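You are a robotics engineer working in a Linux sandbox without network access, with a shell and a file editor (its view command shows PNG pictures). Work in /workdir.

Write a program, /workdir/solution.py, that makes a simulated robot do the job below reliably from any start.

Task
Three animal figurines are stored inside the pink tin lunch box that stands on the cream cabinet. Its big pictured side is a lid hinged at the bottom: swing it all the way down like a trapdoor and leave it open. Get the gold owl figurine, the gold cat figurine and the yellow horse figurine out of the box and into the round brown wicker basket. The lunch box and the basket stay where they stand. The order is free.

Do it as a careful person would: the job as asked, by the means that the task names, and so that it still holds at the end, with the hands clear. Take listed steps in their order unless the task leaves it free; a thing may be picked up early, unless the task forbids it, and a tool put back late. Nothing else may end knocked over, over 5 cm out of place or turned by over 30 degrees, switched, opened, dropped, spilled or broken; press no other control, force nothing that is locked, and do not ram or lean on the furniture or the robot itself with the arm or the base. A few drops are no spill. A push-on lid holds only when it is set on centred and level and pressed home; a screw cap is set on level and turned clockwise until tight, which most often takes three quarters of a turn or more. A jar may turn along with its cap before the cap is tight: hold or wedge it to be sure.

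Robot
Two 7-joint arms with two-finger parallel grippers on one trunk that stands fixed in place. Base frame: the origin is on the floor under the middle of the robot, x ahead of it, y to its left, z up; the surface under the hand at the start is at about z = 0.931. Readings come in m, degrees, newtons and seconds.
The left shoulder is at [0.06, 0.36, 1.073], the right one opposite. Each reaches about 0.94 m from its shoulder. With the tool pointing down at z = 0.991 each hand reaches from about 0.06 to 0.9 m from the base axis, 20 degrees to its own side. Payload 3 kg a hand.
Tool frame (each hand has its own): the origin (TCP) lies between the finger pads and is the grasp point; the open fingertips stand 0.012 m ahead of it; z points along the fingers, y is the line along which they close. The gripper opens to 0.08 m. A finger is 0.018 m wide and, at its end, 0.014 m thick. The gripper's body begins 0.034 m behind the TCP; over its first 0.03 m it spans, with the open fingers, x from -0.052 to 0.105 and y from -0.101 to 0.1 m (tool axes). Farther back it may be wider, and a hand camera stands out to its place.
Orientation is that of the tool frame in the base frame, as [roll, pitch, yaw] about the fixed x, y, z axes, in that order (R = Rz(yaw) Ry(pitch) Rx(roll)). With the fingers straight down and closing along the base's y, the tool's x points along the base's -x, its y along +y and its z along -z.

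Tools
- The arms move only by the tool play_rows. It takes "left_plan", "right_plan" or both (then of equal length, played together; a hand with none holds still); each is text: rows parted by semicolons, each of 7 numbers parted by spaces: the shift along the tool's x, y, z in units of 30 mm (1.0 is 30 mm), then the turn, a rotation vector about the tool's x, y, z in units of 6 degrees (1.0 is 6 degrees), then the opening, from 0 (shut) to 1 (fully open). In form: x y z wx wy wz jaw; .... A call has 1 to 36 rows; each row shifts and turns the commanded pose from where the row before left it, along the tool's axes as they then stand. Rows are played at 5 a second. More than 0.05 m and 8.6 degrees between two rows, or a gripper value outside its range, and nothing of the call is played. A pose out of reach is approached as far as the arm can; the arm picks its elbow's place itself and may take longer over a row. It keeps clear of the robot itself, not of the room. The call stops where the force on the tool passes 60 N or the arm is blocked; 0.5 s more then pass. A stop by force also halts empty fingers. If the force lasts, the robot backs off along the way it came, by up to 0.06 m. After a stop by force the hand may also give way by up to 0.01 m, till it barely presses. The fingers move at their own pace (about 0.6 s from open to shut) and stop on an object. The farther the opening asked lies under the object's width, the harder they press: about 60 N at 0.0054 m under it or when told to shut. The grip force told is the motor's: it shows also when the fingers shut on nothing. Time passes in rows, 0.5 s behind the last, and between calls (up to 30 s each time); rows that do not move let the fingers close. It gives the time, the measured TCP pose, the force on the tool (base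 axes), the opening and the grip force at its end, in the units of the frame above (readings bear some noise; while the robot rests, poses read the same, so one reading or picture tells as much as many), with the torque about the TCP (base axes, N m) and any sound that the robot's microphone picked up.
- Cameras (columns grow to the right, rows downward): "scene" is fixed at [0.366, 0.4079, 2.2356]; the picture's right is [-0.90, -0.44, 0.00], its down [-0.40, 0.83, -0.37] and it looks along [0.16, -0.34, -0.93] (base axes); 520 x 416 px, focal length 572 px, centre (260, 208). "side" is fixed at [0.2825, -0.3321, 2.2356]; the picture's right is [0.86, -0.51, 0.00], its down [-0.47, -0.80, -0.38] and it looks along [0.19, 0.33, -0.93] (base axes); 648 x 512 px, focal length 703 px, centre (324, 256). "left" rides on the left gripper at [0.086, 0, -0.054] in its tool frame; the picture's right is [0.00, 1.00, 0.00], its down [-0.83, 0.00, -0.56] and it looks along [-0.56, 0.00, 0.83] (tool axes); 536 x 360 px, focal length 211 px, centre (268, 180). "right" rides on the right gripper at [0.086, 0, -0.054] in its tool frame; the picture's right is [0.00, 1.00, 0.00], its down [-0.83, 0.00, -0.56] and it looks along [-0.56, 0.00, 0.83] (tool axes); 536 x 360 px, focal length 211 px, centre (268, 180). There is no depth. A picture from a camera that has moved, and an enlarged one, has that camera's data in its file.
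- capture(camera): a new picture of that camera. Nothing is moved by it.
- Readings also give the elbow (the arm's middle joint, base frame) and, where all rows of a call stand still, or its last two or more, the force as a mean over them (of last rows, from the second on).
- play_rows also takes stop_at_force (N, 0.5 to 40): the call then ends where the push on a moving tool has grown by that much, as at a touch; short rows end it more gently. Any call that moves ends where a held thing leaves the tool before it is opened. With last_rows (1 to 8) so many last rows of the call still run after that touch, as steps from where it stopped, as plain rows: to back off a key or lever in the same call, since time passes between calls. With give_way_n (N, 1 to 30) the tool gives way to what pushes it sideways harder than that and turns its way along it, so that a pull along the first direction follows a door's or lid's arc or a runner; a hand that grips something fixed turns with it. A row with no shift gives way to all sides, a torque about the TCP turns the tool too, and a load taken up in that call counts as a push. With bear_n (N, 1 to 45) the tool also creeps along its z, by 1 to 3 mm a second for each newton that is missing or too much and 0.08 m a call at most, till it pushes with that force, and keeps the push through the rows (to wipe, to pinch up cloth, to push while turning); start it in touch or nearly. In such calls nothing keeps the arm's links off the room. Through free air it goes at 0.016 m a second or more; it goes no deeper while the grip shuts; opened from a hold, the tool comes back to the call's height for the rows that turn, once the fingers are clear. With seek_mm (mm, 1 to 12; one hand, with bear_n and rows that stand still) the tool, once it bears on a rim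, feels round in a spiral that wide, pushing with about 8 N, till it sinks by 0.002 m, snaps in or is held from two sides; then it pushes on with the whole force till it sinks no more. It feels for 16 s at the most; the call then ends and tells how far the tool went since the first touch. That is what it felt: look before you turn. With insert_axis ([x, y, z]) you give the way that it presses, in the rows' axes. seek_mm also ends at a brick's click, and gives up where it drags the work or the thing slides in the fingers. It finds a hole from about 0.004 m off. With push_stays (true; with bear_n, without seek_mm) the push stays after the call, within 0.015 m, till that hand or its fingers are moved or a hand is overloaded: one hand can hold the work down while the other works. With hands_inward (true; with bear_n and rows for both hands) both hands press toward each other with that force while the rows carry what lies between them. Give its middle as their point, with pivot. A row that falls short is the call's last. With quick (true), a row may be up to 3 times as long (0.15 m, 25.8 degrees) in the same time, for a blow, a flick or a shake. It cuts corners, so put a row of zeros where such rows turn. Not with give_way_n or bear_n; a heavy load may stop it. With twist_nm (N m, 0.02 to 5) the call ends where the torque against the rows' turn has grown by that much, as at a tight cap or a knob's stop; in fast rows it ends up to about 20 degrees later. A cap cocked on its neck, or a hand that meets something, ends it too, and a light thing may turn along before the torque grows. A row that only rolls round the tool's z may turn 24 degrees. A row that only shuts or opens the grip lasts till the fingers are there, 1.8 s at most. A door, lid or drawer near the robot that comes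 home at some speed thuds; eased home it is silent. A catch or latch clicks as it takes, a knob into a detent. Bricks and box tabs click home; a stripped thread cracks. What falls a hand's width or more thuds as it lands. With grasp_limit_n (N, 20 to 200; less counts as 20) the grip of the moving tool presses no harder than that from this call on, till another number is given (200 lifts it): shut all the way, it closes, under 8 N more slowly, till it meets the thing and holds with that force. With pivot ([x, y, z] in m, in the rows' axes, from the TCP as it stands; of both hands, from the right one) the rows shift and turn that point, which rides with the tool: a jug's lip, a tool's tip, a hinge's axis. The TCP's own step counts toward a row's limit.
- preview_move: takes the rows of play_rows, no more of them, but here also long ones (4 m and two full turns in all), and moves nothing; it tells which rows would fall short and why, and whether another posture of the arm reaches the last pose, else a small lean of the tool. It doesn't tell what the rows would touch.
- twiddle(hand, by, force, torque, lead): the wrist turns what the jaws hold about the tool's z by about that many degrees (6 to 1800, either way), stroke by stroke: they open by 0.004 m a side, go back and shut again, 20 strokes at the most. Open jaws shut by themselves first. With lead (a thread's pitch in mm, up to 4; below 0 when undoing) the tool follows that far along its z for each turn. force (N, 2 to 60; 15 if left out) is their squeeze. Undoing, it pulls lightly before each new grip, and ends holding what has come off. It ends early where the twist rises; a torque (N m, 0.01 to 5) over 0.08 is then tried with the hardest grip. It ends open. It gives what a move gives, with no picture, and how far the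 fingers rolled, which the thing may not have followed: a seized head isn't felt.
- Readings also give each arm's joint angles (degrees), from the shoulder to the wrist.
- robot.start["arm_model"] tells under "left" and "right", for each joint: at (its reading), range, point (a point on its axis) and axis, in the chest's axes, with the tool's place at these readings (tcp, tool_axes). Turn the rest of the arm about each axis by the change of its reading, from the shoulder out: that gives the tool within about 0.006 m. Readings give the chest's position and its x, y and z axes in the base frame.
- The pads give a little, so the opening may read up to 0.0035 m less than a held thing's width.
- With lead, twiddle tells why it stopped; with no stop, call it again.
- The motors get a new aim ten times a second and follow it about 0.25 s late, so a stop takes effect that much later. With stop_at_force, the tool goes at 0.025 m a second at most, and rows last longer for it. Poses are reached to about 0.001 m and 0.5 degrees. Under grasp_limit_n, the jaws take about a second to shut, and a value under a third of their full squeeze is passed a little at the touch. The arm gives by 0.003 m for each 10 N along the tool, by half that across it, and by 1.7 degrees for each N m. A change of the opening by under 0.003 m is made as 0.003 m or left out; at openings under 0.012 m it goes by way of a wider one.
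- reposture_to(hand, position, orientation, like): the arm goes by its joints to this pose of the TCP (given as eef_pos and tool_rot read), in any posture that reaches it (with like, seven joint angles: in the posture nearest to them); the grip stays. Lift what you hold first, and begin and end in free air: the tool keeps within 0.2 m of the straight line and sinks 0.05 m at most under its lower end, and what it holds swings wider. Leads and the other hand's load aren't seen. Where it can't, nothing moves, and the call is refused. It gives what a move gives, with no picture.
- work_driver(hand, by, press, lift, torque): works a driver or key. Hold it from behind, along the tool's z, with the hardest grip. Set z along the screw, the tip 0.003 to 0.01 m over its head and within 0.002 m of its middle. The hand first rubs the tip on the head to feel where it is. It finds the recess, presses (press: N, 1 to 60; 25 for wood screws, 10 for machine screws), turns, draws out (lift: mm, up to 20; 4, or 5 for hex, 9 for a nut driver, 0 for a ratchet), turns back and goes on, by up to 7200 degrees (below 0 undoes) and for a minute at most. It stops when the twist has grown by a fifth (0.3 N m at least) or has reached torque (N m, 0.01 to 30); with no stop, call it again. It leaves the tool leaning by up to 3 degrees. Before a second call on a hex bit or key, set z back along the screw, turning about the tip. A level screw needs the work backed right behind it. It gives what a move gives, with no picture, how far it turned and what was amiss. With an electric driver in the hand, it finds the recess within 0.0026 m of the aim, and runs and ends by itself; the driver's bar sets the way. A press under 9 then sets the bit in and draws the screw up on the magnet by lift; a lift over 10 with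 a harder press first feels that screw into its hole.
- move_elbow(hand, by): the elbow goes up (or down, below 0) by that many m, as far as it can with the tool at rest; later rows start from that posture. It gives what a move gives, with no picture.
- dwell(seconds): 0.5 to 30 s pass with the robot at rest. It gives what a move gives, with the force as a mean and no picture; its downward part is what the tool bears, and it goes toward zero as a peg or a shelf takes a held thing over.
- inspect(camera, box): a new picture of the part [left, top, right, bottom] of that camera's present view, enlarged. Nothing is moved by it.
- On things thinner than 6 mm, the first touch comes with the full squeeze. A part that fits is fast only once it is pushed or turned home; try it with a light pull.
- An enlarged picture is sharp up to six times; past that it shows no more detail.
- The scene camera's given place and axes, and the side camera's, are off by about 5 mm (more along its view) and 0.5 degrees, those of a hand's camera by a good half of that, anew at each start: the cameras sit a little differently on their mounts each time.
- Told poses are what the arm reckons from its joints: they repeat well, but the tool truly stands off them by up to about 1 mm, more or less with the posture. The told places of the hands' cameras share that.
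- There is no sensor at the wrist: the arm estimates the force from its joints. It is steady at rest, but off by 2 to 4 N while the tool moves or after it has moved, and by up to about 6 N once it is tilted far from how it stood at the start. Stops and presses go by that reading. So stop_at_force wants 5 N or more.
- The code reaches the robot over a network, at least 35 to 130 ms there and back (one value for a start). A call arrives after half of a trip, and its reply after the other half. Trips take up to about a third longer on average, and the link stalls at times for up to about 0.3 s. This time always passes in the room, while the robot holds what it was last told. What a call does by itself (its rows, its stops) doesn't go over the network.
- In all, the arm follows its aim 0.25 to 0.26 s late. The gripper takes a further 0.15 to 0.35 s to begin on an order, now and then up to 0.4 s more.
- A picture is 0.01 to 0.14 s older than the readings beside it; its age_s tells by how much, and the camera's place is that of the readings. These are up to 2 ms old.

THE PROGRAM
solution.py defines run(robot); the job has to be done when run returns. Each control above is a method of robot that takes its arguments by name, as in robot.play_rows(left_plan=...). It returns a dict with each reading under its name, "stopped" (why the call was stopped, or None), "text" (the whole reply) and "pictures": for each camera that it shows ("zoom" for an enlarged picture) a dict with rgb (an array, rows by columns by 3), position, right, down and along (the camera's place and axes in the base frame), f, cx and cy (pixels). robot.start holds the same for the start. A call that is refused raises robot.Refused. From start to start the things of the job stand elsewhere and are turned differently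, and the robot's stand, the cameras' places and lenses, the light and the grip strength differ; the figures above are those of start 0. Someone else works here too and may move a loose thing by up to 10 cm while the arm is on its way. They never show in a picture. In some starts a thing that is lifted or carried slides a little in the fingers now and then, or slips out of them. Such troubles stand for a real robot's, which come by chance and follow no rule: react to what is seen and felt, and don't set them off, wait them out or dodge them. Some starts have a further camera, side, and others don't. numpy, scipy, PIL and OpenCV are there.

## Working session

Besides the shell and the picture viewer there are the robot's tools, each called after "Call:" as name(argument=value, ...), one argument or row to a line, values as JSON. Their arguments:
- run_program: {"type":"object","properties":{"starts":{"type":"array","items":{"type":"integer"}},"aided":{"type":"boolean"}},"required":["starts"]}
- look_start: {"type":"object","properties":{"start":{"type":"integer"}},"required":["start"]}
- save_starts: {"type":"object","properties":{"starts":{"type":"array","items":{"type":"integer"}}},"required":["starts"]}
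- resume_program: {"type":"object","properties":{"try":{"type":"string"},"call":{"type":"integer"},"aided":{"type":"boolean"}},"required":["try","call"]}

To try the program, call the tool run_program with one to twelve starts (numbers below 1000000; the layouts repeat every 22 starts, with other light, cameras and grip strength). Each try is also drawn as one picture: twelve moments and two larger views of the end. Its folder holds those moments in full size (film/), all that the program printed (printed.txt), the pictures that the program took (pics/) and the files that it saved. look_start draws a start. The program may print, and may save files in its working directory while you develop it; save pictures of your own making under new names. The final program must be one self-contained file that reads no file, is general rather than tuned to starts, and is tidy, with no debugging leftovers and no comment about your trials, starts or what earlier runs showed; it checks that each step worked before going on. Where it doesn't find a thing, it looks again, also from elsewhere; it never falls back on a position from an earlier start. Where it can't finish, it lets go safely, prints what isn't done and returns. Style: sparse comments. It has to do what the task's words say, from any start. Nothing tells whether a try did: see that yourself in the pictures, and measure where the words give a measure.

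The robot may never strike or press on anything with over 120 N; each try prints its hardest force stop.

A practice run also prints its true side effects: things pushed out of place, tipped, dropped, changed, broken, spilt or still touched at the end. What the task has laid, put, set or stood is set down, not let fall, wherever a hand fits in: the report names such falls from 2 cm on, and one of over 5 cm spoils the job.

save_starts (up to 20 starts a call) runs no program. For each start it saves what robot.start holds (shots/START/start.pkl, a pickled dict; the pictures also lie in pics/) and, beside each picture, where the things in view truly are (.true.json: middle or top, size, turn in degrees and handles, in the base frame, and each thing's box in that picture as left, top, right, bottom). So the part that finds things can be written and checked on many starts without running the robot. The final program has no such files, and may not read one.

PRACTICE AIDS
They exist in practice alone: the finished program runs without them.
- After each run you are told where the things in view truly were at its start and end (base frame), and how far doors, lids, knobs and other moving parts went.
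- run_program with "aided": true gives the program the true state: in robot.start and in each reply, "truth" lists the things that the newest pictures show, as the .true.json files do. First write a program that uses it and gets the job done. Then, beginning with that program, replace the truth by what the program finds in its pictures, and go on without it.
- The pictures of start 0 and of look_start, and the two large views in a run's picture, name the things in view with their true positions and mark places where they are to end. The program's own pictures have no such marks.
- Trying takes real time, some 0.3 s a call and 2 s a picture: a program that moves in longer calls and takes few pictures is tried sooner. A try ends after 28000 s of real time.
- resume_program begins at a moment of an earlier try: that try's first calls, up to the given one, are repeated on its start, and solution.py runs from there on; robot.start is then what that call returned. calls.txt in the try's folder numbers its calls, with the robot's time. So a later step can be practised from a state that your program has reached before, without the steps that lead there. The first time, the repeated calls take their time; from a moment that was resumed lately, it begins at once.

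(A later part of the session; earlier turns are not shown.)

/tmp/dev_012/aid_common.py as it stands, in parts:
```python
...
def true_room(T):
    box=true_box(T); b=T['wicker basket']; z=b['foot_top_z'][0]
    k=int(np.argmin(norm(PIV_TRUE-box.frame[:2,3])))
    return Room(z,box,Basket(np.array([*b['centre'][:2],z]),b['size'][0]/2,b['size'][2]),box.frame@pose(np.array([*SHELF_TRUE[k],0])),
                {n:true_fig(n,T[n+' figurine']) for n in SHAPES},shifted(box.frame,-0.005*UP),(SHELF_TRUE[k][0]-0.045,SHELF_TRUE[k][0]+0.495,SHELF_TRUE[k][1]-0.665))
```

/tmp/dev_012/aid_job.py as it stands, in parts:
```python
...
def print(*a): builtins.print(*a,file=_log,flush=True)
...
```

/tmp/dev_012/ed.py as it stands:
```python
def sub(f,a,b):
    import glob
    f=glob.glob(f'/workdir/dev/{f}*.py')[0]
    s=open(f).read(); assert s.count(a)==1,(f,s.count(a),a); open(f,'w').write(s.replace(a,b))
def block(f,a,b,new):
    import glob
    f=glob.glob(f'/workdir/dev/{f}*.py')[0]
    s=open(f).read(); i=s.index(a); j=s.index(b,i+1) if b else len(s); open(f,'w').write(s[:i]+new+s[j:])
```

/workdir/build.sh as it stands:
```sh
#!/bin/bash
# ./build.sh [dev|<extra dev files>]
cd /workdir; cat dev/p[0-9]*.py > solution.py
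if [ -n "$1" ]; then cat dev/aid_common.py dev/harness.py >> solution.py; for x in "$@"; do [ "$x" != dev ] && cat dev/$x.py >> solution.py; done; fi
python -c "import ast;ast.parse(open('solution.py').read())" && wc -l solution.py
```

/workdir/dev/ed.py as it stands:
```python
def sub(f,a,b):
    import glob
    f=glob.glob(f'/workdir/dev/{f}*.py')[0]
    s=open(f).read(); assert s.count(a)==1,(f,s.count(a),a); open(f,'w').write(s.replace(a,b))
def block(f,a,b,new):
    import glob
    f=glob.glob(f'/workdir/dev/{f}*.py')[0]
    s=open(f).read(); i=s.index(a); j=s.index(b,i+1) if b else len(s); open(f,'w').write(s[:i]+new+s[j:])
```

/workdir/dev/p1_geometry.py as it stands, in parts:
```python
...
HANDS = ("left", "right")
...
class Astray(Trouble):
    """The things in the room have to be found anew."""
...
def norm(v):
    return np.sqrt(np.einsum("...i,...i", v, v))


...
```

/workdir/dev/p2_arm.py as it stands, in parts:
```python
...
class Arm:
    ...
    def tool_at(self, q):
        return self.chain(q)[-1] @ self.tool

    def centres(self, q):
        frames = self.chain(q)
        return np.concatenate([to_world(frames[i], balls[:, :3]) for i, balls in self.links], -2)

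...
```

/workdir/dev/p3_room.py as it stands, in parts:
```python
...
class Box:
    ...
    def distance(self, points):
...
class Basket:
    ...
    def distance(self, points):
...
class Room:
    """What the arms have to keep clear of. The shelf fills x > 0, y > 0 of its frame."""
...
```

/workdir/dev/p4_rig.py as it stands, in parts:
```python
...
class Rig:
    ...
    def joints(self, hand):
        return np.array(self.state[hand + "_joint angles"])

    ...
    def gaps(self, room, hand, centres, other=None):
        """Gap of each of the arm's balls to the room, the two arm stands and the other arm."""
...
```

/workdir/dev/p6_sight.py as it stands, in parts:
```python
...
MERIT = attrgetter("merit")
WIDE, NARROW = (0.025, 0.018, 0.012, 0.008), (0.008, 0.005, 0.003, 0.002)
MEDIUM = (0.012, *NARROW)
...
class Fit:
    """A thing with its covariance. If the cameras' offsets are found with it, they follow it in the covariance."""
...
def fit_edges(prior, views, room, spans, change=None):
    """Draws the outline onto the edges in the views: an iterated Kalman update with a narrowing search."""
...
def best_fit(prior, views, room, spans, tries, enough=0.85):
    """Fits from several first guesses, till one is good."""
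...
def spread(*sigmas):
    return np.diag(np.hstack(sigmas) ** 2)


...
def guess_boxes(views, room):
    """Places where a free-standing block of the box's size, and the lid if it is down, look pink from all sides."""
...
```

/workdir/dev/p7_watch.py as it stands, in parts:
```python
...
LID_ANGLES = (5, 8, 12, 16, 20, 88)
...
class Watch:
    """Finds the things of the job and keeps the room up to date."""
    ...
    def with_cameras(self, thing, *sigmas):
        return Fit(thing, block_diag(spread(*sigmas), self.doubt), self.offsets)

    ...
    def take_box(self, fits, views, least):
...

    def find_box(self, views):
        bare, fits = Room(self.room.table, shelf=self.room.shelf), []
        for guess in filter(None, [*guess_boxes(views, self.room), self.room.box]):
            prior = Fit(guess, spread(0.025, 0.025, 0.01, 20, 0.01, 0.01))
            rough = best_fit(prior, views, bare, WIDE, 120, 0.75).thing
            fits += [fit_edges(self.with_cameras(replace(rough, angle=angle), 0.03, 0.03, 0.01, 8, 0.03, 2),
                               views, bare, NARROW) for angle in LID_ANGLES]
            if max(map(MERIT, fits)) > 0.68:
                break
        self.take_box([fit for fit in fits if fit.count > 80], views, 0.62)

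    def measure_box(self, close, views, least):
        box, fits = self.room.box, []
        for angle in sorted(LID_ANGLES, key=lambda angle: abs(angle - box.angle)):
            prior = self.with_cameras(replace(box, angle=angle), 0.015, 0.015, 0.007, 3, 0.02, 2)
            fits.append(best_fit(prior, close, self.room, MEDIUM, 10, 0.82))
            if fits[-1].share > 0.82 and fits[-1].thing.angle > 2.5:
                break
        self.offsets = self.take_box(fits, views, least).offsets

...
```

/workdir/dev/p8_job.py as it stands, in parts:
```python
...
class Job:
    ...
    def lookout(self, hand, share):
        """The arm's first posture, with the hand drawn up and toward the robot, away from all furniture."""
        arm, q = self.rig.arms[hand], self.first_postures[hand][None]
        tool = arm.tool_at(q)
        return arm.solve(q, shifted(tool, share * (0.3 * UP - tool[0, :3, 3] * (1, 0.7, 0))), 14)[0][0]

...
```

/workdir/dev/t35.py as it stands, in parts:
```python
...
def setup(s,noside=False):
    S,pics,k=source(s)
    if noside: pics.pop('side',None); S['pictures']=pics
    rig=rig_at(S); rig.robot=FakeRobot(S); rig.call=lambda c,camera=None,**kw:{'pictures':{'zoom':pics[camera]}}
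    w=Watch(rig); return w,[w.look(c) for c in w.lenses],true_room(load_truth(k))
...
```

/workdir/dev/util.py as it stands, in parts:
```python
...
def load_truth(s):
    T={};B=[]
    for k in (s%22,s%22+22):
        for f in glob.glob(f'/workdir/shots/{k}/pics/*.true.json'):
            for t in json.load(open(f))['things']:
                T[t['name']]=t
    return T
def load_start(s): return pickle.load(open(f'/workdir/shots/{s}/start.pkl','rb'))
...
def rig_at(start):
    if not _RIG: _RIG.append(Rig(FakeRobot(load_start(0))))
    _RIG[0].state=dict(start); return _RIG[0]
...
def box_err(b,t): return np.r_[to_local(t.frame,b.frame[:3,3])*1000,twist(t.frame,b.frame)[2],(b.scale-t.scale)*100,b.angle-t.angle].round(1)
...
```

```bash
kill -- -$(cat /tmp/bash_jobs.1000/244982052b02/pid); cd /workdir/dev; export OMP_NUM_THREADS=1; cat > t40.py <<'E'
from t35 import *
for s,ns in eval(sys.argv[1]):
    w,far,t=setup(s,ns); bare=Room(w.room.table); out=''; t0=time.process_time()
    g=next(guess_boxes(far,w.room))
    r=best_fit(Fit(g, spread(0.025,0.025,0.01,20, 0.01, 0.01)), far, bare, WIDE, 120,0.7)
    f=max((fit_edges(w.with_cameras(replace(r.thing, angle=a), 0.03, 0.03, 0.01, 8, 0.03, 2),far,bare,NARROW) for a in LID_ANGLES),key=MERIT)
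    f2=best_fit(w.with_cameras(f.thing, 0.02, 0.02, 0.01, 3, 0.015, 2),far,bare,MEDIUM,40,0.85)
    print(s,t.box.angle,'rough',box_err(r.thing,t.box)[:4],'%.2f'%r.share,'fine %.2f %.0f'%(f.share,f.thing.angle),'again',box_err(f2.thing,t.box)[:4],'%.2f'%f2.share,'%.1fs'%(time.process_time()-t0),flush=True)
E
python t40.py "[('016_start61',0),(10,1),(11,1),(36,1),(25,1),('019_start92',0)]" > /tmp/a.txt & python t40.py "[('047_start245',1),('018_start90',0),('039_start135',0),('013_start56',0),('017_start79',0),('012_start57',0)]" > /tmp/b.txt; wait; cat /tmp/a.txt /tmp/b.txt
```

```text
016_start61 7.0 rough [  1.    3.6 -12.1  -0. ] 0.52 fine 0.65 6 again [ 3.4  0.3 -3.  -0.4] 0.87 18.9s
10 7.0 rough [ 9.2 -4.2  1.7  0.1] 0.58 fine 0.59 8 again [ 1.4 -1.3 -0.5  0.2] 0.92 14.1s
11 7.0 rough [-19.   -0.6  17.8   0. ] 0.56 fine 0.66 7 again [-5.5 -3.6  5.2  0. ] 0.95 19.5s
36 7.0 rough [18.2  3.6 -2.6 -0. ] 0.54 fine 0.62 11 again [-2.2  1.1  2.2  0.2] 0.93 13.6s
25 7.2 rough [ 8.1 -6.3 -4.  -0.5] 0.63 fine 0.72 7 again [ 0.2  0.6 -2.1 -0.4] 0.92 14.0s
019_start92 7.0 rough [-2.  -8.1  1.4  0.3] 0.58 fine 0.70 8 again [ 1.5 -0.1  0.3 -0.1] 0.86 19.0s
047_start245 7.2 rough [  5.1  -0.1 -26.    0.5] 0.57 fine 0.73 7 again [ 1.4  2.4 -8.3  0.2] 0.82 19.3s
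018_start90 7.0 rough [ 6.3  0.  -3.2  0.2] 0.58 fine 0.73 7 again [ 4.7 -0.  -3.7 -0.2] 0.92 19.1s
039_start135 7.2 rough [ 1.1 -0.3  4.1  0.2] 0.58 fine 0.73 7 again [-1.9 -0.7  3.7  0.1] 0.72 19.4s
013_start56 7.0 rough [ 0.1 -0.  -0.3 -0.3] 0.53 fine 0.74 6 again [-1.6 -0.3 -0.7 -0. ] 0.86 15.3s
017_start79 7.0 rough [0.6 2.9 1.3 0.3] 0.56 fine 0.75 6 again [-1.6  1.3  2.1  0.2] 0.90 21.7s
012_start57 7.0 rough [ 8.1 -7.6 -2.6  0.9] 0.61 fine 0.75 6 again [-1.3 -0.9  3.6 -0.2] 0.89 13.3s
```

```bash
cd /workdir/dev; export OMP_NUM_THREADS=1; cat > /tmp/e.py <<'E'
import sys; sys.path.insert(0,'/workdir/dev')
from ed import *
block('p7','    def find_box(self, views):','    def measure_box','''    def box_fits(self, guess, views):
        """Fits the box's place, then the lid's angle, then both along with the cameras' offsets."""
        bare = Room(self.room.table, shelf=self.room.shelf)
        box = best_fit(Fit(guess, spread(0.025, 0.025, 0.01, 20, 0.01, 0.01)), views, bare, WIDE, 120, 0.7).thing
        priors = [self.with_cameras(replace(box, angle=angle), 0.03, 0.03, 0.01, 8, 0.03, 2) for angle in LID_ANGLES]
        fits = [fit_edges(prior, views, bare, NARROW) for prior in priors]
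        prior = self.with_cameras(max(fits, key=MERIT).thing, 0.02, 0.02, 0.01, 3, 0.015, 2)
        return [*fits, best_fit(prior, views, bare, MEDIUM, 40)]

    def find_box(self, views):
        fits = []
        for guess in filter(None, [*guess_boxes(views, self.room), self.room.box]):
            fits += [fit for fit in self.box_fits(guess, views) if fit.count > 80]
            if any(fit.merit > 0.72 for fit in fits):
                break
        self.take_box(fits, views, 0.62 if self.room.box else 0.7)

''')
E
python /tmp/e.py; cat > t40.py <<'E'
from t35 import *
for s,ns in eval(sys.argv[1]):
    w,far,t=setup(s,ns); out=''; t0=time.process_time()
    for g in guess_boxes(far,w.room):
        f=max((f for f in w.box_fits(g,far) if f.count>80 and f.thing.angle>2.5),key=MERIT,default=None)
        out+=' | %.0f %.2f %d'%(norm(box_err(f.thing,t.box)[:2]),f.share,f.count) if f else ' | -'
    print(s,out,'%.0fs'%(time.process_time()-t0),flush=True)
E
timeout 575 python t40.py "[(324,0),(324,1),(1011,0),(1011,1),('018_start84',0),('018_start84',1),(1059,0),(1059,1),(0,1),(1,0)]" > /tmp/a.txt & timeout 575 python t40.py "[(s,s%2) for s in range(2,13)]" > /tmp/b.txt; wait; cat /tmp/a.txt /tmp/b.txt
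```

```text
324  | 2 0.90 294 | 371 0.59 153 | 409 0.41 178 | 536 0.45 143 | 272 0.39 197 96s
324  | 2 0.92 197 | 414 0.63 83 | 363 0.52 110 | 329 0.50 124 | 116 0.37 191 75s
1011  | 1 0.89 323 | 119 0.41 309 | 571 0.46 82 | - | 359 0.39 157 96s
1011  | 1 0.91 222 | 458 0.73 81 | 458 0.49 81 | 411 0.47 98 | - 53s
018_start84  | 1 0.91 336 | 552 0.58 132 | - | - | 459 0.51 128 70s
018_start84  | 1 0.92 245 | 159 0.48 264 | 154 0.49 280 | - | - 77s
2  | 1 0.91 269 | 103 0.53 242 | 55 0.47 329 | - | - 84s
3  | 1 0.91 192 | 109 0.49 241 | 192 0.45 223 | 187 0.37 262 | - 83s
4  | 3 0.89 273 | 67 0.46 292 | 113 0.50 285 | 437 0.43 210 | 127 0.44 349 118s
5  | 2 0.91 196 | 46 0.57 185 | - | - | 142 0.34 259 67s
6  | 3 0.89 357 | 114 0.53 296 | 79 0.40 344 | 132 0.37 323 | - 99s
7  | 4 0.91 213 | 125 0.47 202 | 32 0.49 207 | 158 0.54 229 | - 73s
```

```bash
cd /workdir/dev; export OMP_NUM_THREADS=1; sed -i 's/if fit.count > 80\]/if fit.count > 100]/' p7_watch.py; cat > t41.py <<'E'
"clearance of the lookout postures (and the way there) in the true room"
from util import *
worst=[]
for s in list(range(40))+list(range(1019,1120)):
    S=load_start(s); job=Job.__new__(Job); job.rig=rig=rig_at(S); job.first_postures={h:rig.joints(h) for h in HANDS}; t=true_room(load_truth(s)); row=[]
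    for h in HANDS:
        arm=rig.arms[h]; Q=np.array([job.lookout(h,k) for k in (0,0.15,0.3,0.4)]); o=HANDS[h=='left']
        g=(t.distance(arm.centres(Q))-arm.radii).min(1); g2=min(rig.gaps(Room(0.93),h,arm.centres(Q),job.lookout(o,k)).min() for k in (0,0.4))
        row+=[g[0],g[1:].min(),g2,np.abs(Q[-1]-Q[0]).max(),norm(arm.tool_at(Q[-1])[:3,3]-arm.tool_at(Q[0])[:3,3])]
    worst.append([s]+row)
W=np.array(worst); print(W.min(0)); print(W.max(0)); print(W[np.argsort(W[:,2])[:5]])
E
python t41.py
```

```text
[ 0.     -0.011   0.0235  0.0046 15.5153  0.1927  0.0638  0.0638 -0.0247 16.8883  0.2032]
[1119.        0.0808    0.0818    0.0728   28.3372    0.2758    0.0818    0.0818    0.0728   33.3955    0.291 ]
[[1020.       -0.0094    0.0235    0.0377   25.9611    0.2417    0.0758    0.0758   -0.0017   19.8095    0.2035]
 [  31.       -0.0028    0.027     0.0728   21.5739    0.2592    0.0748    0.0748    0.0728   23.0437    0.2689]
 [1083.        0.0059    0.035     0.0728   21.7205    0.2508    0.0728    0.0728    0.0652   22.2702    0.2403]
 [1041.        0.0066    0.0393    0.0714   27.4476    0.2758    0.0808    0.0808    0.0401   19.0617    0.2537]
 [   5.        0.0082    0.0431    0.0728   23.4241    0.2309    0.0728    0.0728    0.0728   21.4875    0.2497]]
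```

```bash
cd /workdir; cat > dev/x_fail.py <<'E'

FAILS=[1]
def _fb(s,views,_old=Watch.find_box):
    if FAILS[0]: FAILS[0]-=1; raise Astray('forced')
    return _old(s,views)
Watch.find_box=_fb
E
./build.sh x_fail x_early
```

```text
2289 solution.py
```

Call:
run_program(
  starts=[324,1020,1011,1077],
)

```text
start 324: the program ran to its end; ended at 99 s after 50 calls; force stops 0; side effects: none; picture: runs/061_start324/film.png
truly, at the start (base frame, m): lunch box lid middle [0.652, 0.126, 1.015], turned to 7.0 degrees (shut 0.0, open 90.0); owl figurine middle [0.687, 0.19, 0.971], turned -90.0 degrees; wicker basket middle [0.653, -0.167, 0.974], turned 17.0 degrees; horse figurine middle [0.695, 0.125, 0.967], turned -90.0 degrees; cat figurine middle [0.687, 0.06, 0.974], turned -90.0 degrees; paperback book middle [0.564, 0.479, 1.055], turned 0.0 degrees; paperback book middle [0.569, 0.502, 1.055], turned 0.0 degrees; compact disc case middle [0.586, 0.556, 1.288], turned -88.0 degrees; paperback book middle [0.568, 0.525, 1.055], turned 0.0 degrees; lunch box middle [0.707, 0.125, 1.028], turned -90.0 degrees; paperback book middle [0.562, 0.549, 1.055], turned 0.0 degrees; paperback book middle [0.565, 0.574, 1.055], turned 0.0 degrees; paperback book middle [0.564, 0.597, 1.055], turned 0.0 degrees; paperback book middle [0.566, 0.622, 1.055], turned 0.0 degrees; paperback book middle [0.568, 0.645, 1.055], turned 0.0 degrees
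truly, at the end (base frame, m): lunch box lid middle [0.578, 0.126, 0.933], turned to 88.2 degrees (shut 0.0, open 90.0); owl figurine middle [0.687, 0.19, 0.971], turned -90.0 degrees; wicker basket middle [0.653, -0.167, 0.974], turned 17.0 degrees; horse figurine middle [0.695, 0.125, 0.967], turned -90.0 degrees; cat figurine middle [0.687, 0.06, 0.974], turned -90.0 degrees; compact disc case middle [0.586, 0.556, 1.288], turned -88.0 degrees; paperback book middle [0.564, 0.479, 1.055], turned 0.0 degrees; paperback book middle [0.569, 0.502, 1.055], turned 0.0 degrees; paperback book middle [0.568, 0.525, 1.055], turned 0.0 degrees; paperback book middle [0.562, 0.549, 1.055], turned 0.0 degrees; paperback book middle [0.565, 0.574, 1.055], turned 0.0 degrees; paperback book middle [0.564, 0.597, 1.055], turned 0.0 degrees; paperback book middle [0.566, 0.622, 1.055], turned 0.0 degrees; paperback book middle [0.568, 0.645, 1.055], turned 0.0 degrees
truly, parts that move: lunch box lid turns from 0 (shut) to 90 (open) degrees: 7 at the start, 7 to 88.2 on the way, 88.2 at the end
Not done: the horse isn't in the basket (not got to).
Not done: the cat isn't in the basket (not got to).
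Not done: the owl isn't in the basket (not got to).
events: ['#5 survey : forced'] cpu 46

start 1020: the program ran to its end; ended at 99 s after 52 calls; force stops 0; side effects: none; picture: runs/061_start1020/film.png
truly, at the start (base frame, m): lunch box lid middle [0.706, 0.277, 1.018], turned to 7.0 degrees (shut 0.0, open 90.0); owl figurine middle [0.735, 0.344, 0.972], turned -86.0 degrees; wicker basket middle [0.849, -0.07, 0.975], turned -46.0 degrees; horse figurine middle [0.748, 0.28, 0.968], turned -86.0 degrees; cat figurine middle [0.745, 0.214, 0.975], turned -86.0 degrees; paperback book middle [0.492, 0.55, 1.057], turned 4.0 degrees; paperback book middle [0.495, 0.574, 1.057], turned 4.0 degrees; paperback book middle [0.492, 0.597, 1.057], turned 4.0 degrees; paperback book middle [0.485, 0.619, 1.057], turned 4.0 degrees; paperback book middle [0.486, 0.645, 1.057], turned 4.0 degrees; paperback book middle [0.483, 0.668, 1.057], turned 4.0 degrees; lunch box middle [0.761, 0.281, 1.03], turned -86.0 degrees; paperback book middle [0.483, 0.693, 1.057], turned 4.0 degrees
truly, at the end (base frame, m): lunch box lid middle [0.632, 0.271, 0.935], turned to 88.2 degrees (shut 0.0, open 90.0); owl figurine middle [0.737, 0.344, 0.972], turned -85.0 degrees; wicker basket middle [0.849, -0.07, 0.975], turned -46.0 degrees; horse figurine middle [0.75, 0.28, 0.968], turned -85.0 degrees; cat figurine middle [0.747, 0.215, 0.975], turned -85.0 degrees; paperback book middle [0.492, 0.55, 1.057], turned 4.0 degrees; paperback book middle [0.495, 0.574, 1.057], turned 4.0 degrees; paperback book middle [0.492, 0.597, 1.057], turned 4.0 degrees; paperback book middle [0.485, 0.619, 1.057], turned 4.0 degrees; paperback book middle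 [0.486, 0.645, 1.057], turned 4.0 degrees; paperback book middle [0.483, 0.668, 1.057], turned 4.0 degrees; paperback book middle [0.483, 0.693, 1.057], turned 4.0 degrees
truly, parts that move: lunch box lid turns from 0 (shut) to 90 (open) degrees: 7 at the start, 7 to 88.2 on the way, 88.2 at the end
Not done: the horse isn't in the basket (not got to).
Not done: the cat isn't in the basket (not got to).
Not done: the owl isn't in the basket (not got to).
events: ['#5 survey : forced'] cpu 45

start 1011: the program ran to its end; ended at 100 s after 48 calls; force stops 0; side effects: none; picture: runs/061_start1011/film.png
truly, at the start (base frame, m): lunch box lid middle [0.712, 0.062, 1.01], turned to 7.0 degrees (shut 0.0, open 90.0); owl figurine middle [0.75, 0.125, 0.969], turned -95.0 degrees; wicker basket middle [0.561, -0.225, 0.971], turned -168.0 degrees; horse figurine middle [0.753, 0.059, 0.965], turned -95.0 degrees; cat figurine middle [0.742, -0.005, 0.972], turned -95.0 degrees; paperback book middle [0.55, 0.468, 1.054], turned -5.0 degrees; paperback book middle [0.557, 0.49, 1.054], turned -5.0 degrees; paperback book middle [0.557, 0.514, 1.054], turned -5.0 degrees; paperback book middle [0.554, 0.537, 1.054], turned -5.0 degrees; paperback book middle [0.559, 0.562, 1.054], turned -5.0 degrees; paperback book middle [0.559, 0.585, 1.054], turned -5.0 degrees; paperback book middle [0.563, 0.61, 1.054], turned -5.0 degrees; lunch box middle [0.766, 0.058, 1.022], turned -95.0 degrees; paperback book middle [0.567, 0.633, 1.054], turned -5.0 degrees
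truly, at the end (base frame, m): lunch box lid middle [0.64, 0.068, 0.93], turned to 88.2 degrees (shut 0.0, open 90.0); owl figurine middle [0.75, 0.125, 0.969], turned -95.0 degrees; wicker basket middle [0.561, -0.225, 0.971], turned -168.0 degrees; horse figurine middle [0.753, 0.059, 0.965], turned -95.0 degrees; cat figurine middle [0.742, -0.005, 0.972], turned -95.0 degrees; paperback book middle [0.55, 0.468, 1.054], turned -5.0 degrees; paperback book middle [0.557, 0.49, 1.054], turned -5.0 degrees; paperback book middle [0.557, 0.514, 1.054], turned -5.0 degrees; paperback book middle [0.554, 0.537, 1.054], turned -5.0 degrees; paperback book middle [0.559, 0.562, 1.054], turned -5.0 degrees; paperback book middle [0.559, 0.585, 1.054], turned -5.0 degrees; paperback book middle [0.563, 0.61, 1.054], turned -5.0 degrees; paperback book middle [0.567, 0.633, 1.054], turned -5.0 degrees
truly, parts that move: lunch box lid turns from 0 (shut) to 90 (open) degrees: 7 at the start, 7 to 88.2 on the way, 88.2 at the end
Not done: the horse isn't in the basket (not got to).
Not done: the cat isn't in the basket (not got to).
Not done: the owl isn't in the basket (not got to).
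events: ['#5 survey : forced'] cpu 47

start 1077: the program ran to its end; ended at 99 s after 48 calls; force stops 0; side effects: none; picture: runs/061_start1077/film.png
truly, at the start (base frame, m): lunch box lid middle [0.712, 0.062, 1.01], turned to 7.0 degrees (shut 0.0, open 90.0); owl figurine middle [0.75, 0.124, 0.969], turned -95.0 degrees; wicker basket middle [0.561, -0.226, 0.971], turned -168.0 degrees; horse figurine middle [0.753, 0.059, 0.965], turned -95.0 degrees; cat figurine middle [0.742, -0.005, 0.972], turned -95.0 degrees; lunch box middle [0.766, 0.058, 1.022], turned -95.0 degrees; paperback book middle [0.554, 0.537, 1.054], turned -5.0 degrees
truly, at the end (base frame, m): lunch box lid middle [0.64, 0.068, 0.93], turned to 88.2 degrees (shut 0.0, open 90.0); owl figurine middle [0.75, 0.124, 0.969], turned -95.0 degrees; wicker basket middle [0.561, -0.226, 0.971], turned -168.0 degrees; horse figurine middle [0.753, 0.059, 0.965], turned -95.0 degrees; cat figurine middle [0.742, -0.005, 0.972], turned -95.0 degrees; paperback book middle [0.554, 0.537, 1.054], turned -5.0 degrees; paperback book middle [0.559, 0.585, 1.054], turned -5.0 degrees
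truly, parts that move: lunch box lid turns from 0 (shut) to 90 (open) degrees: 7 at the start, 7 to 88.2 on the way, 88.2 at the end
Not done: the horse isn't in the basket (not got to).
Not done: the cat isn't in the basket (not got to).
Not done: the owl isn't in the basket (not got to).
events: ['#5 survey : forced'] cpu 48
```

```bash
cd /workdir; cat > dev/x_mid.py <<'E'

NADV=[0]
def _adv2(s,name,_old=Job.advance):
    NADV[0]+=1
    if NADV[0] in (1,3,6): raise Astray('forced')
    return _old(s,name)
Job.advance=_adv2
E
./build.sh x_mid x_noside
```

```text
2291 solution.py
```

Call:
run_program(
  starts=[1170,1121,1059],
)

```text
start 1170: the program ran to its end; ended at 659 s after 376 calls; force stops 0; side effects: none; picture: runs/062_start1170/film.png
truly, at the start (base frame, m): lunch box lid middle [0.767, 0.038, 1.017], turned to 7.0 degrees (shut 0.0, open 90.0); owl figurine middle [0.808, 0.1, 0.971], turned -94.0 degrees; wicker basket middle [0.76, -0.239, 0.972], turned -166.0 degrees; horse figurine middle [0.811, 0.035, 0.967], turned -94.0 degrees; cat figurine middle [0.799, -0.03, 0.974], turned -94.0 degrees; lunch box middle [0.824, 0.034, 1.03], turned -94.0 degrees
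truly, at the end (base frame, m): lunch box lid middle [0.691, 0.044, 0.932], turned to 88.2 degrees (shut 0.0, open 90.0); owl figurine middle [0.737, -0.208, 0.973], turned -94.0 degrees; wicker basket middle [0.755, -0.242, 0.972], turned -165.0 degrees; horse figurine middle [0.771, -0.241, 0.941], turned 114.0 degrees; cat figurine middle [0.749, -0.278, 0.976], turned -133.0 degrees; paperback book middle [0.616, 0.581, 1.052], turned -4.0 degrees
truly, parts that move: lunch box lid turns from 0 (shut) to 90 (open) degrees: 7 at the start, 7 to 88.2 on the way, 88.2 at the end
['scene', 'right', 'left']
events: ['#69 carry horse: stopped in row 8 (left hand): the held thing left the tool; the comman', '#156 carry cat: stopped in row 5 (right hand): the held thing left the tool; the comma', '#199 carry cat: the cat slid in the fingers', '#224 plan_transfer : the owl is hard to get at'] cpu 321

start 1121: the program ran to its end; ended at 445 s after 280 calls; force stops 0; side effects: none; picture: runs/062_start1121/film.png
truly, at the start (base frame, m): lunch box lid middle [0.712, 0.062, 1.01], turned to 7.0 degrees (shut 0.0, open 90.0); owl figurine middle [0.75, 0.124, 0.969], turned -95.0 degrees; wicker basket middle [0.561, -0.226, 0.971], turned -168.0 degrees; horse figurine middle [0.753, 0.059, 0.965], turned -95.0 degrees; cat figurine middle [0.742, -0.005, 0.972], turned -95.0 degrees; lunch box middle [0.766, 0.058, 1.022], turned -95.0 degrees
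truly, at the end (base frame, m): lunch box lid middle [0.641, 0.069, 0.93], turned to 88.2 degrees (shut 0.0, open 90.0); owl figurine middle [0.528, -0.238, 0.971], turned -116.0 degrees; wicker basket middle [0.56, -0.226, 0.971], turned -168.0 degrees; horse figurine middle [0.568, -0.195, 0.967], turned -95.0 degrees; cat figurine middle [0.583, -0.248, 0.974], turned -94.0 degrees
truly, parts that move: lunch box lid turns from 0 (shut) to 90 (open) degrees: 7 at the start, 7 to 88.2 on the way, 88.2 at the end
['scene', 'right', 'left']
events: ["#97 line_up horse: the horse isn't where it was", '#130 plan_transfer : the cat is hard to get at', '#130 plan_transfer : the owl is hard to get at'] cpu 133

start 1059: the program ran to its end; ended at 379 s after 252 calls; force stops 0; side effects: none; picture: runs/062_start1059/film.png
truly, at the start (base frame, m): lunch box lid middle [0.623, 0.225, 1.031], turned to 7.1 degrees (shut 0.0, open 90.0); owl figurine middle [0.658, 0.29, 0.982], turned -90.0 degrees; wicker basket middle [0.823, -0.026, 0.986], turned -151.0 degrees; horse figurine middle [0.659, 0.225, 0.978], turned -90.0 degrees; cat figurine middle [0.659, 0.16, 0.985], turned -90.0 degrees; paperback book middle [0.542, 0.577, 1.071], turned 0.0 degrees; paperback book middle [0.546, 0.6, 1.071], turned 0.0 degrees; paperback book middle [0.545, 0.624, 1.071], turned 0.0 degrees; paperback book middle [0.539, 0.647, 1.071], turned 0.0 degrees; paperback book middle [0.542, 0.672, 1.071], turned 0.0 degrees; lunch box middle [0.68, 0.225, 1.045], turned -90.0 degrees; paperback book middle [0.54, 0.695, 1.071], turned 0.0 degrees; paperback book middle [0.542, 0.72, 1.071], turned 0.0 degrees; paperback book middle [0.544, 0.743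, 1.071], turned 0.0 degrees
truly, at the end (base frame, m): lunch box lid middle [0.546, 0.224, 0.946], turned to 88.2 degrees (shut 0.0, open 90.0); owl figurine middle [0.826, 0.01, 0.984], turned -113.0 degrees; wicker basket middle [0.82, -0.022, 0.986], turned -152.0 degrees; horse figurine middle [0.784, -0.021, 0.98], turned -91.0 degrees; cat figurine middle [0.827, -0.05, 0.987], turned -99.0 degrees; paperback book middle [0.542, 0.577, 1.071], turned 0.0 degrees; paperback book middle [0.546, 0.6, 1.071], turned 0.0 degrees; paperback book middle [0.545, 0.624, 1.071], turned 0.0 degrees; paperback book middle [0.539, 0.647, 1.071], turned 0.0 degrees; paperback book middle [0.542, 0.672, 1.071], turned 0.0 degrees; paperback book middle [0.54, 0.695, 1.071], turned 0.0 degrees; paperback book middle [0.542, 0.72, 1.071], turned 0.0 degrees
truly, parts that move: lunch box lid turns from 0 (shut) to 90 (open) degrees: 7.1 at the start, 7.1 to 88.2 on the way, 88.2 at the end
['scene', 'right', 'left']
events: [] cpu 80
```

```bash
cd /workdir; for s in 1170 1121 1059; do echo == $s; grep -B1 '^take_box' runs/062_start$s/log.txt | grep -v '^--' | cut -c1-70; grep -c 'TROUBLE' runs/062_start$s/log.txt; done; ./build.sh; awk 'length>120' solution.py | wc -l; python - <<'E'
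import ast,re
s=open('/workdir/solution.py').read(); t=ast.parse(s)
names=set()
for n in ast.walk(t):
    if isinstance(n,(ast.FunctionDef,ast.ClassDef)): names.add(n.name)
    elif isinstance(n,ast.alias): names.add(n.asname or n.name)
    elif isinstance(n,ast.Name) and isinstance(n.ctx,ast.Store): names.add(n.id)
print([n for n in names if len(re.findall(r'\b'+re.escape(n)+r'\b',s))<2])
E
cp solution.py bak/solution_063.py
```

```text
== 1170
best_fit  6.4s Box share 0.50 n 215
take_box  0.0s 0.70 box [0.7721 0.0383 0.9352] 6.6
best_fit  0.1s Box share 0.94 n 172
take_box  0.0s 0.94 box [0.7769 0.0374 0.9295] 6.8 basket [ 0.756  -0.
best_fit  0.2s Box share 0.96 n 164
take_box  0.0s 0.96 box [0.7799 0.037  0.9302] 88.4 basket [ 0.7588 -0
best_fit  2.5s Box share 0.75 n 157
take_box  0.0s 0.82 box [0.7794 0.0371 0.9274] 87.9 basket [ 0.761  -0
best_fit  0.2s Box share 0.95 n 183
take_box  0.0s 0.96 box [0.7792 0.0373 0.9311] 87.9 basket [ 0.761  -0
best_fit  2.0s Box share 0.77 n 157
take_box  0.0s 0.80 box [0.7795 0.0368 0.9283] 88.0 basket [ 0.7594 -0
best_fit  0.2s Box share 0.96 n 201
take_box  0.0s 0.97 box [0.7797 0.0369 0.9273] 87.2 basket [ 0.7599 -0
best_fit  0.3s Box share 0.89 n 183
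take_box  0.0s 0.89 box [0.7783 0.0366 0.9306] 88.2 basket [ 0.7603 -0
8
== 1121
best_fit  0.1s Box share 0.91 n 241
take_box  0.0s 0.91 box [0.7215 0.0602 0.9282] 6.6
best_fit  0.1s Box share 0.91 n 208
take_box  0.0s 0.91 box [0.7223 0.0599 0.9268] 6.9 basket [ 0.5597 -0.
best_fit  0.2s Box share 0.96 n 169
take_box  0.0s 0.96 box [0.7199 0.0574 0.9303] 88.2 basket [ 0.56   -0
best_fit  0.2s Box share 0.92 n 184
take_box  0.0s 0.92 box [0.7233 0.0597 0.9269] 88.2 basket [ 0.5565 -0
best_fit  0.2s Box share 0.94 n 223
take_box  0.0s 0.94 box [0.7248 0.0601 0.928 ] 88.3 basket [ 0.5591 -0
best_fit  0.3s Box share 0.90 n 192
take_box  0.0s 0.90 box [0.7249 0.0603 0.9256] 88.1 basket [ 0.5602 -0
best_fit  0.2s Box share 0.98 n 215
take_box  0.0s 0.98 box [0.7246 0.0603 0.9279] 88.3 basket [ 0.5616 -0
best_fit  0.2s Box share 0.95 n 184
take_box  0.0s 0.95 box [0.7241 0.0604 0.9264] 88.0 basket [ 0.5594 -0
6
== 1059
best_fit  0.1s Box share 0.95 n 195
take_box  0.0s 0.95 box [0.6343 0.2241 0.9433] 6.9
best_fit  0.1s Box share 0.91 n 196
take_box  0.0s 0.91 box [0.6329 0.2251 0.9429] 7.1 basket [ 0.8238 -0.
best_fit  0.2s Box share 0.90 n 190
take_box  0.0s 0.90 box [0.634  0.2242 0.9434] 87.7 basket [ 0.8204 -0
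best_fit  0.2s Box share 0.83 n 181
take_box  0.0s 0.83 box [0.6333 0.2252 0.9431] 87.6 basket [ 0.8219 -0
best_fit  0.2s Box share 0.95 n 197
take_box  0.0s 0.95 box [0.6347 0.2253 0.943 ] 87.6 basket [ 0.8211 -0
best_fit  0.3s Box share 0.83 n 174
take_box  0.0s 0.83 box [0.6336 0.2256 0.942 ] 87.4 basket [ 0.8218 -0
best_fit  0.2s Box share 0.96 n 237
take_box  0.0s 0.96 box [0.6351 0.2252 0.9438] 87.8 basket [ 0.8194 -0
best_fit  0.2s Box share 0.92 n 177
take_box  0.0s 0.92 box [0.6361 0.2249 0.9443] 88.3 basket [ 0.8197 -0
0
2188 solution.py
0
['__post_init__']
```

View /workdir/runs/062_start1170/film.png

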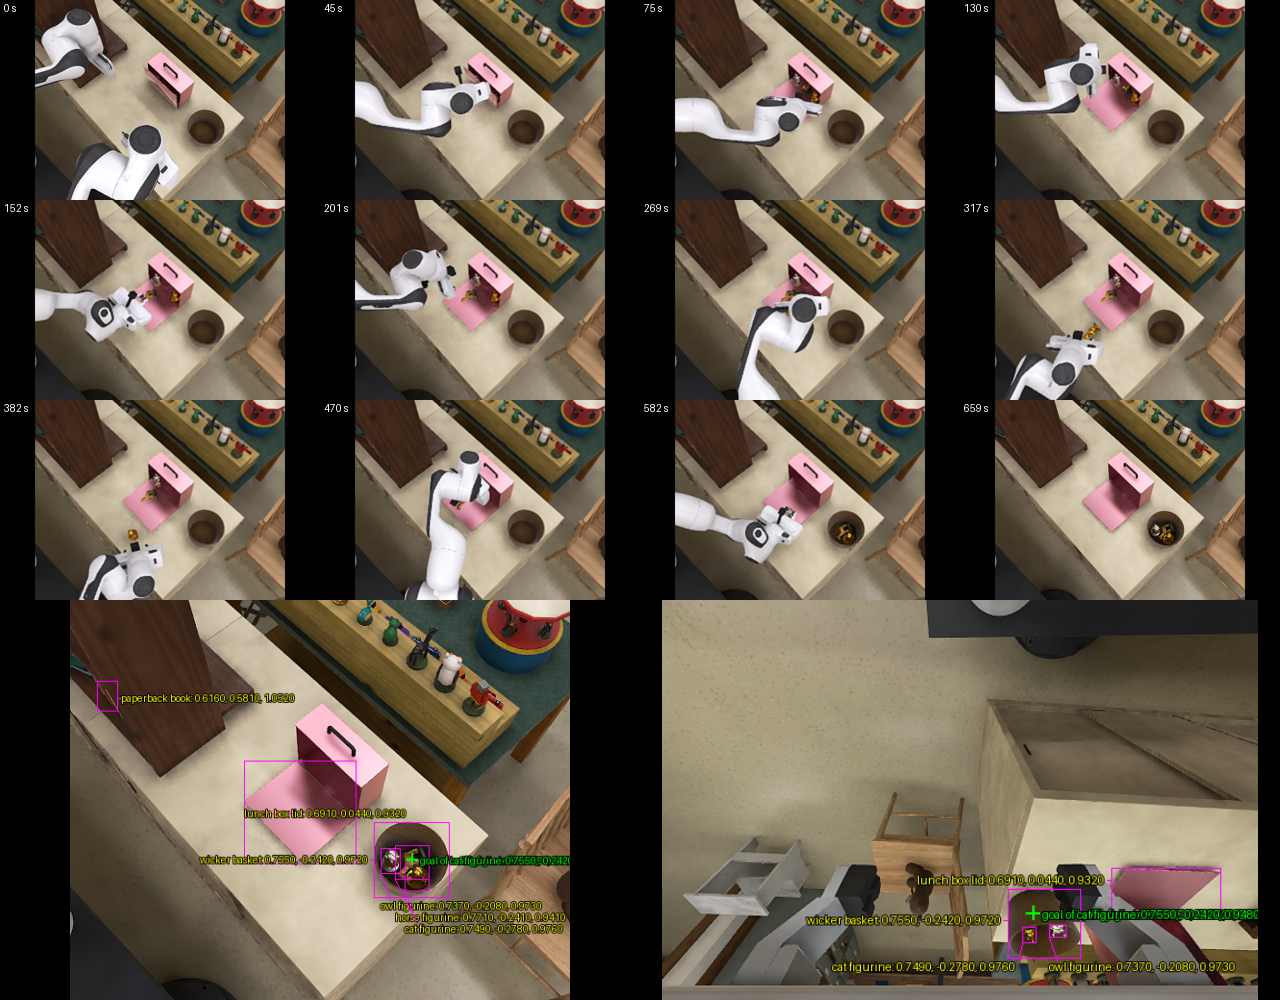

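```bash
cd /workdir; cmp solution.py bak/solution_063.py && grep -c "HARNESS\|open(" solution.py; grep -n "open(" solution.py
```

```text
3
1992:    def lid_is_open(self):
2144:        return ["lid"] * (not self.lid_is_open()) + [name for name in SHAPES if not self.in_basket(name)]
2160:                elif self.lid_is_open():
```

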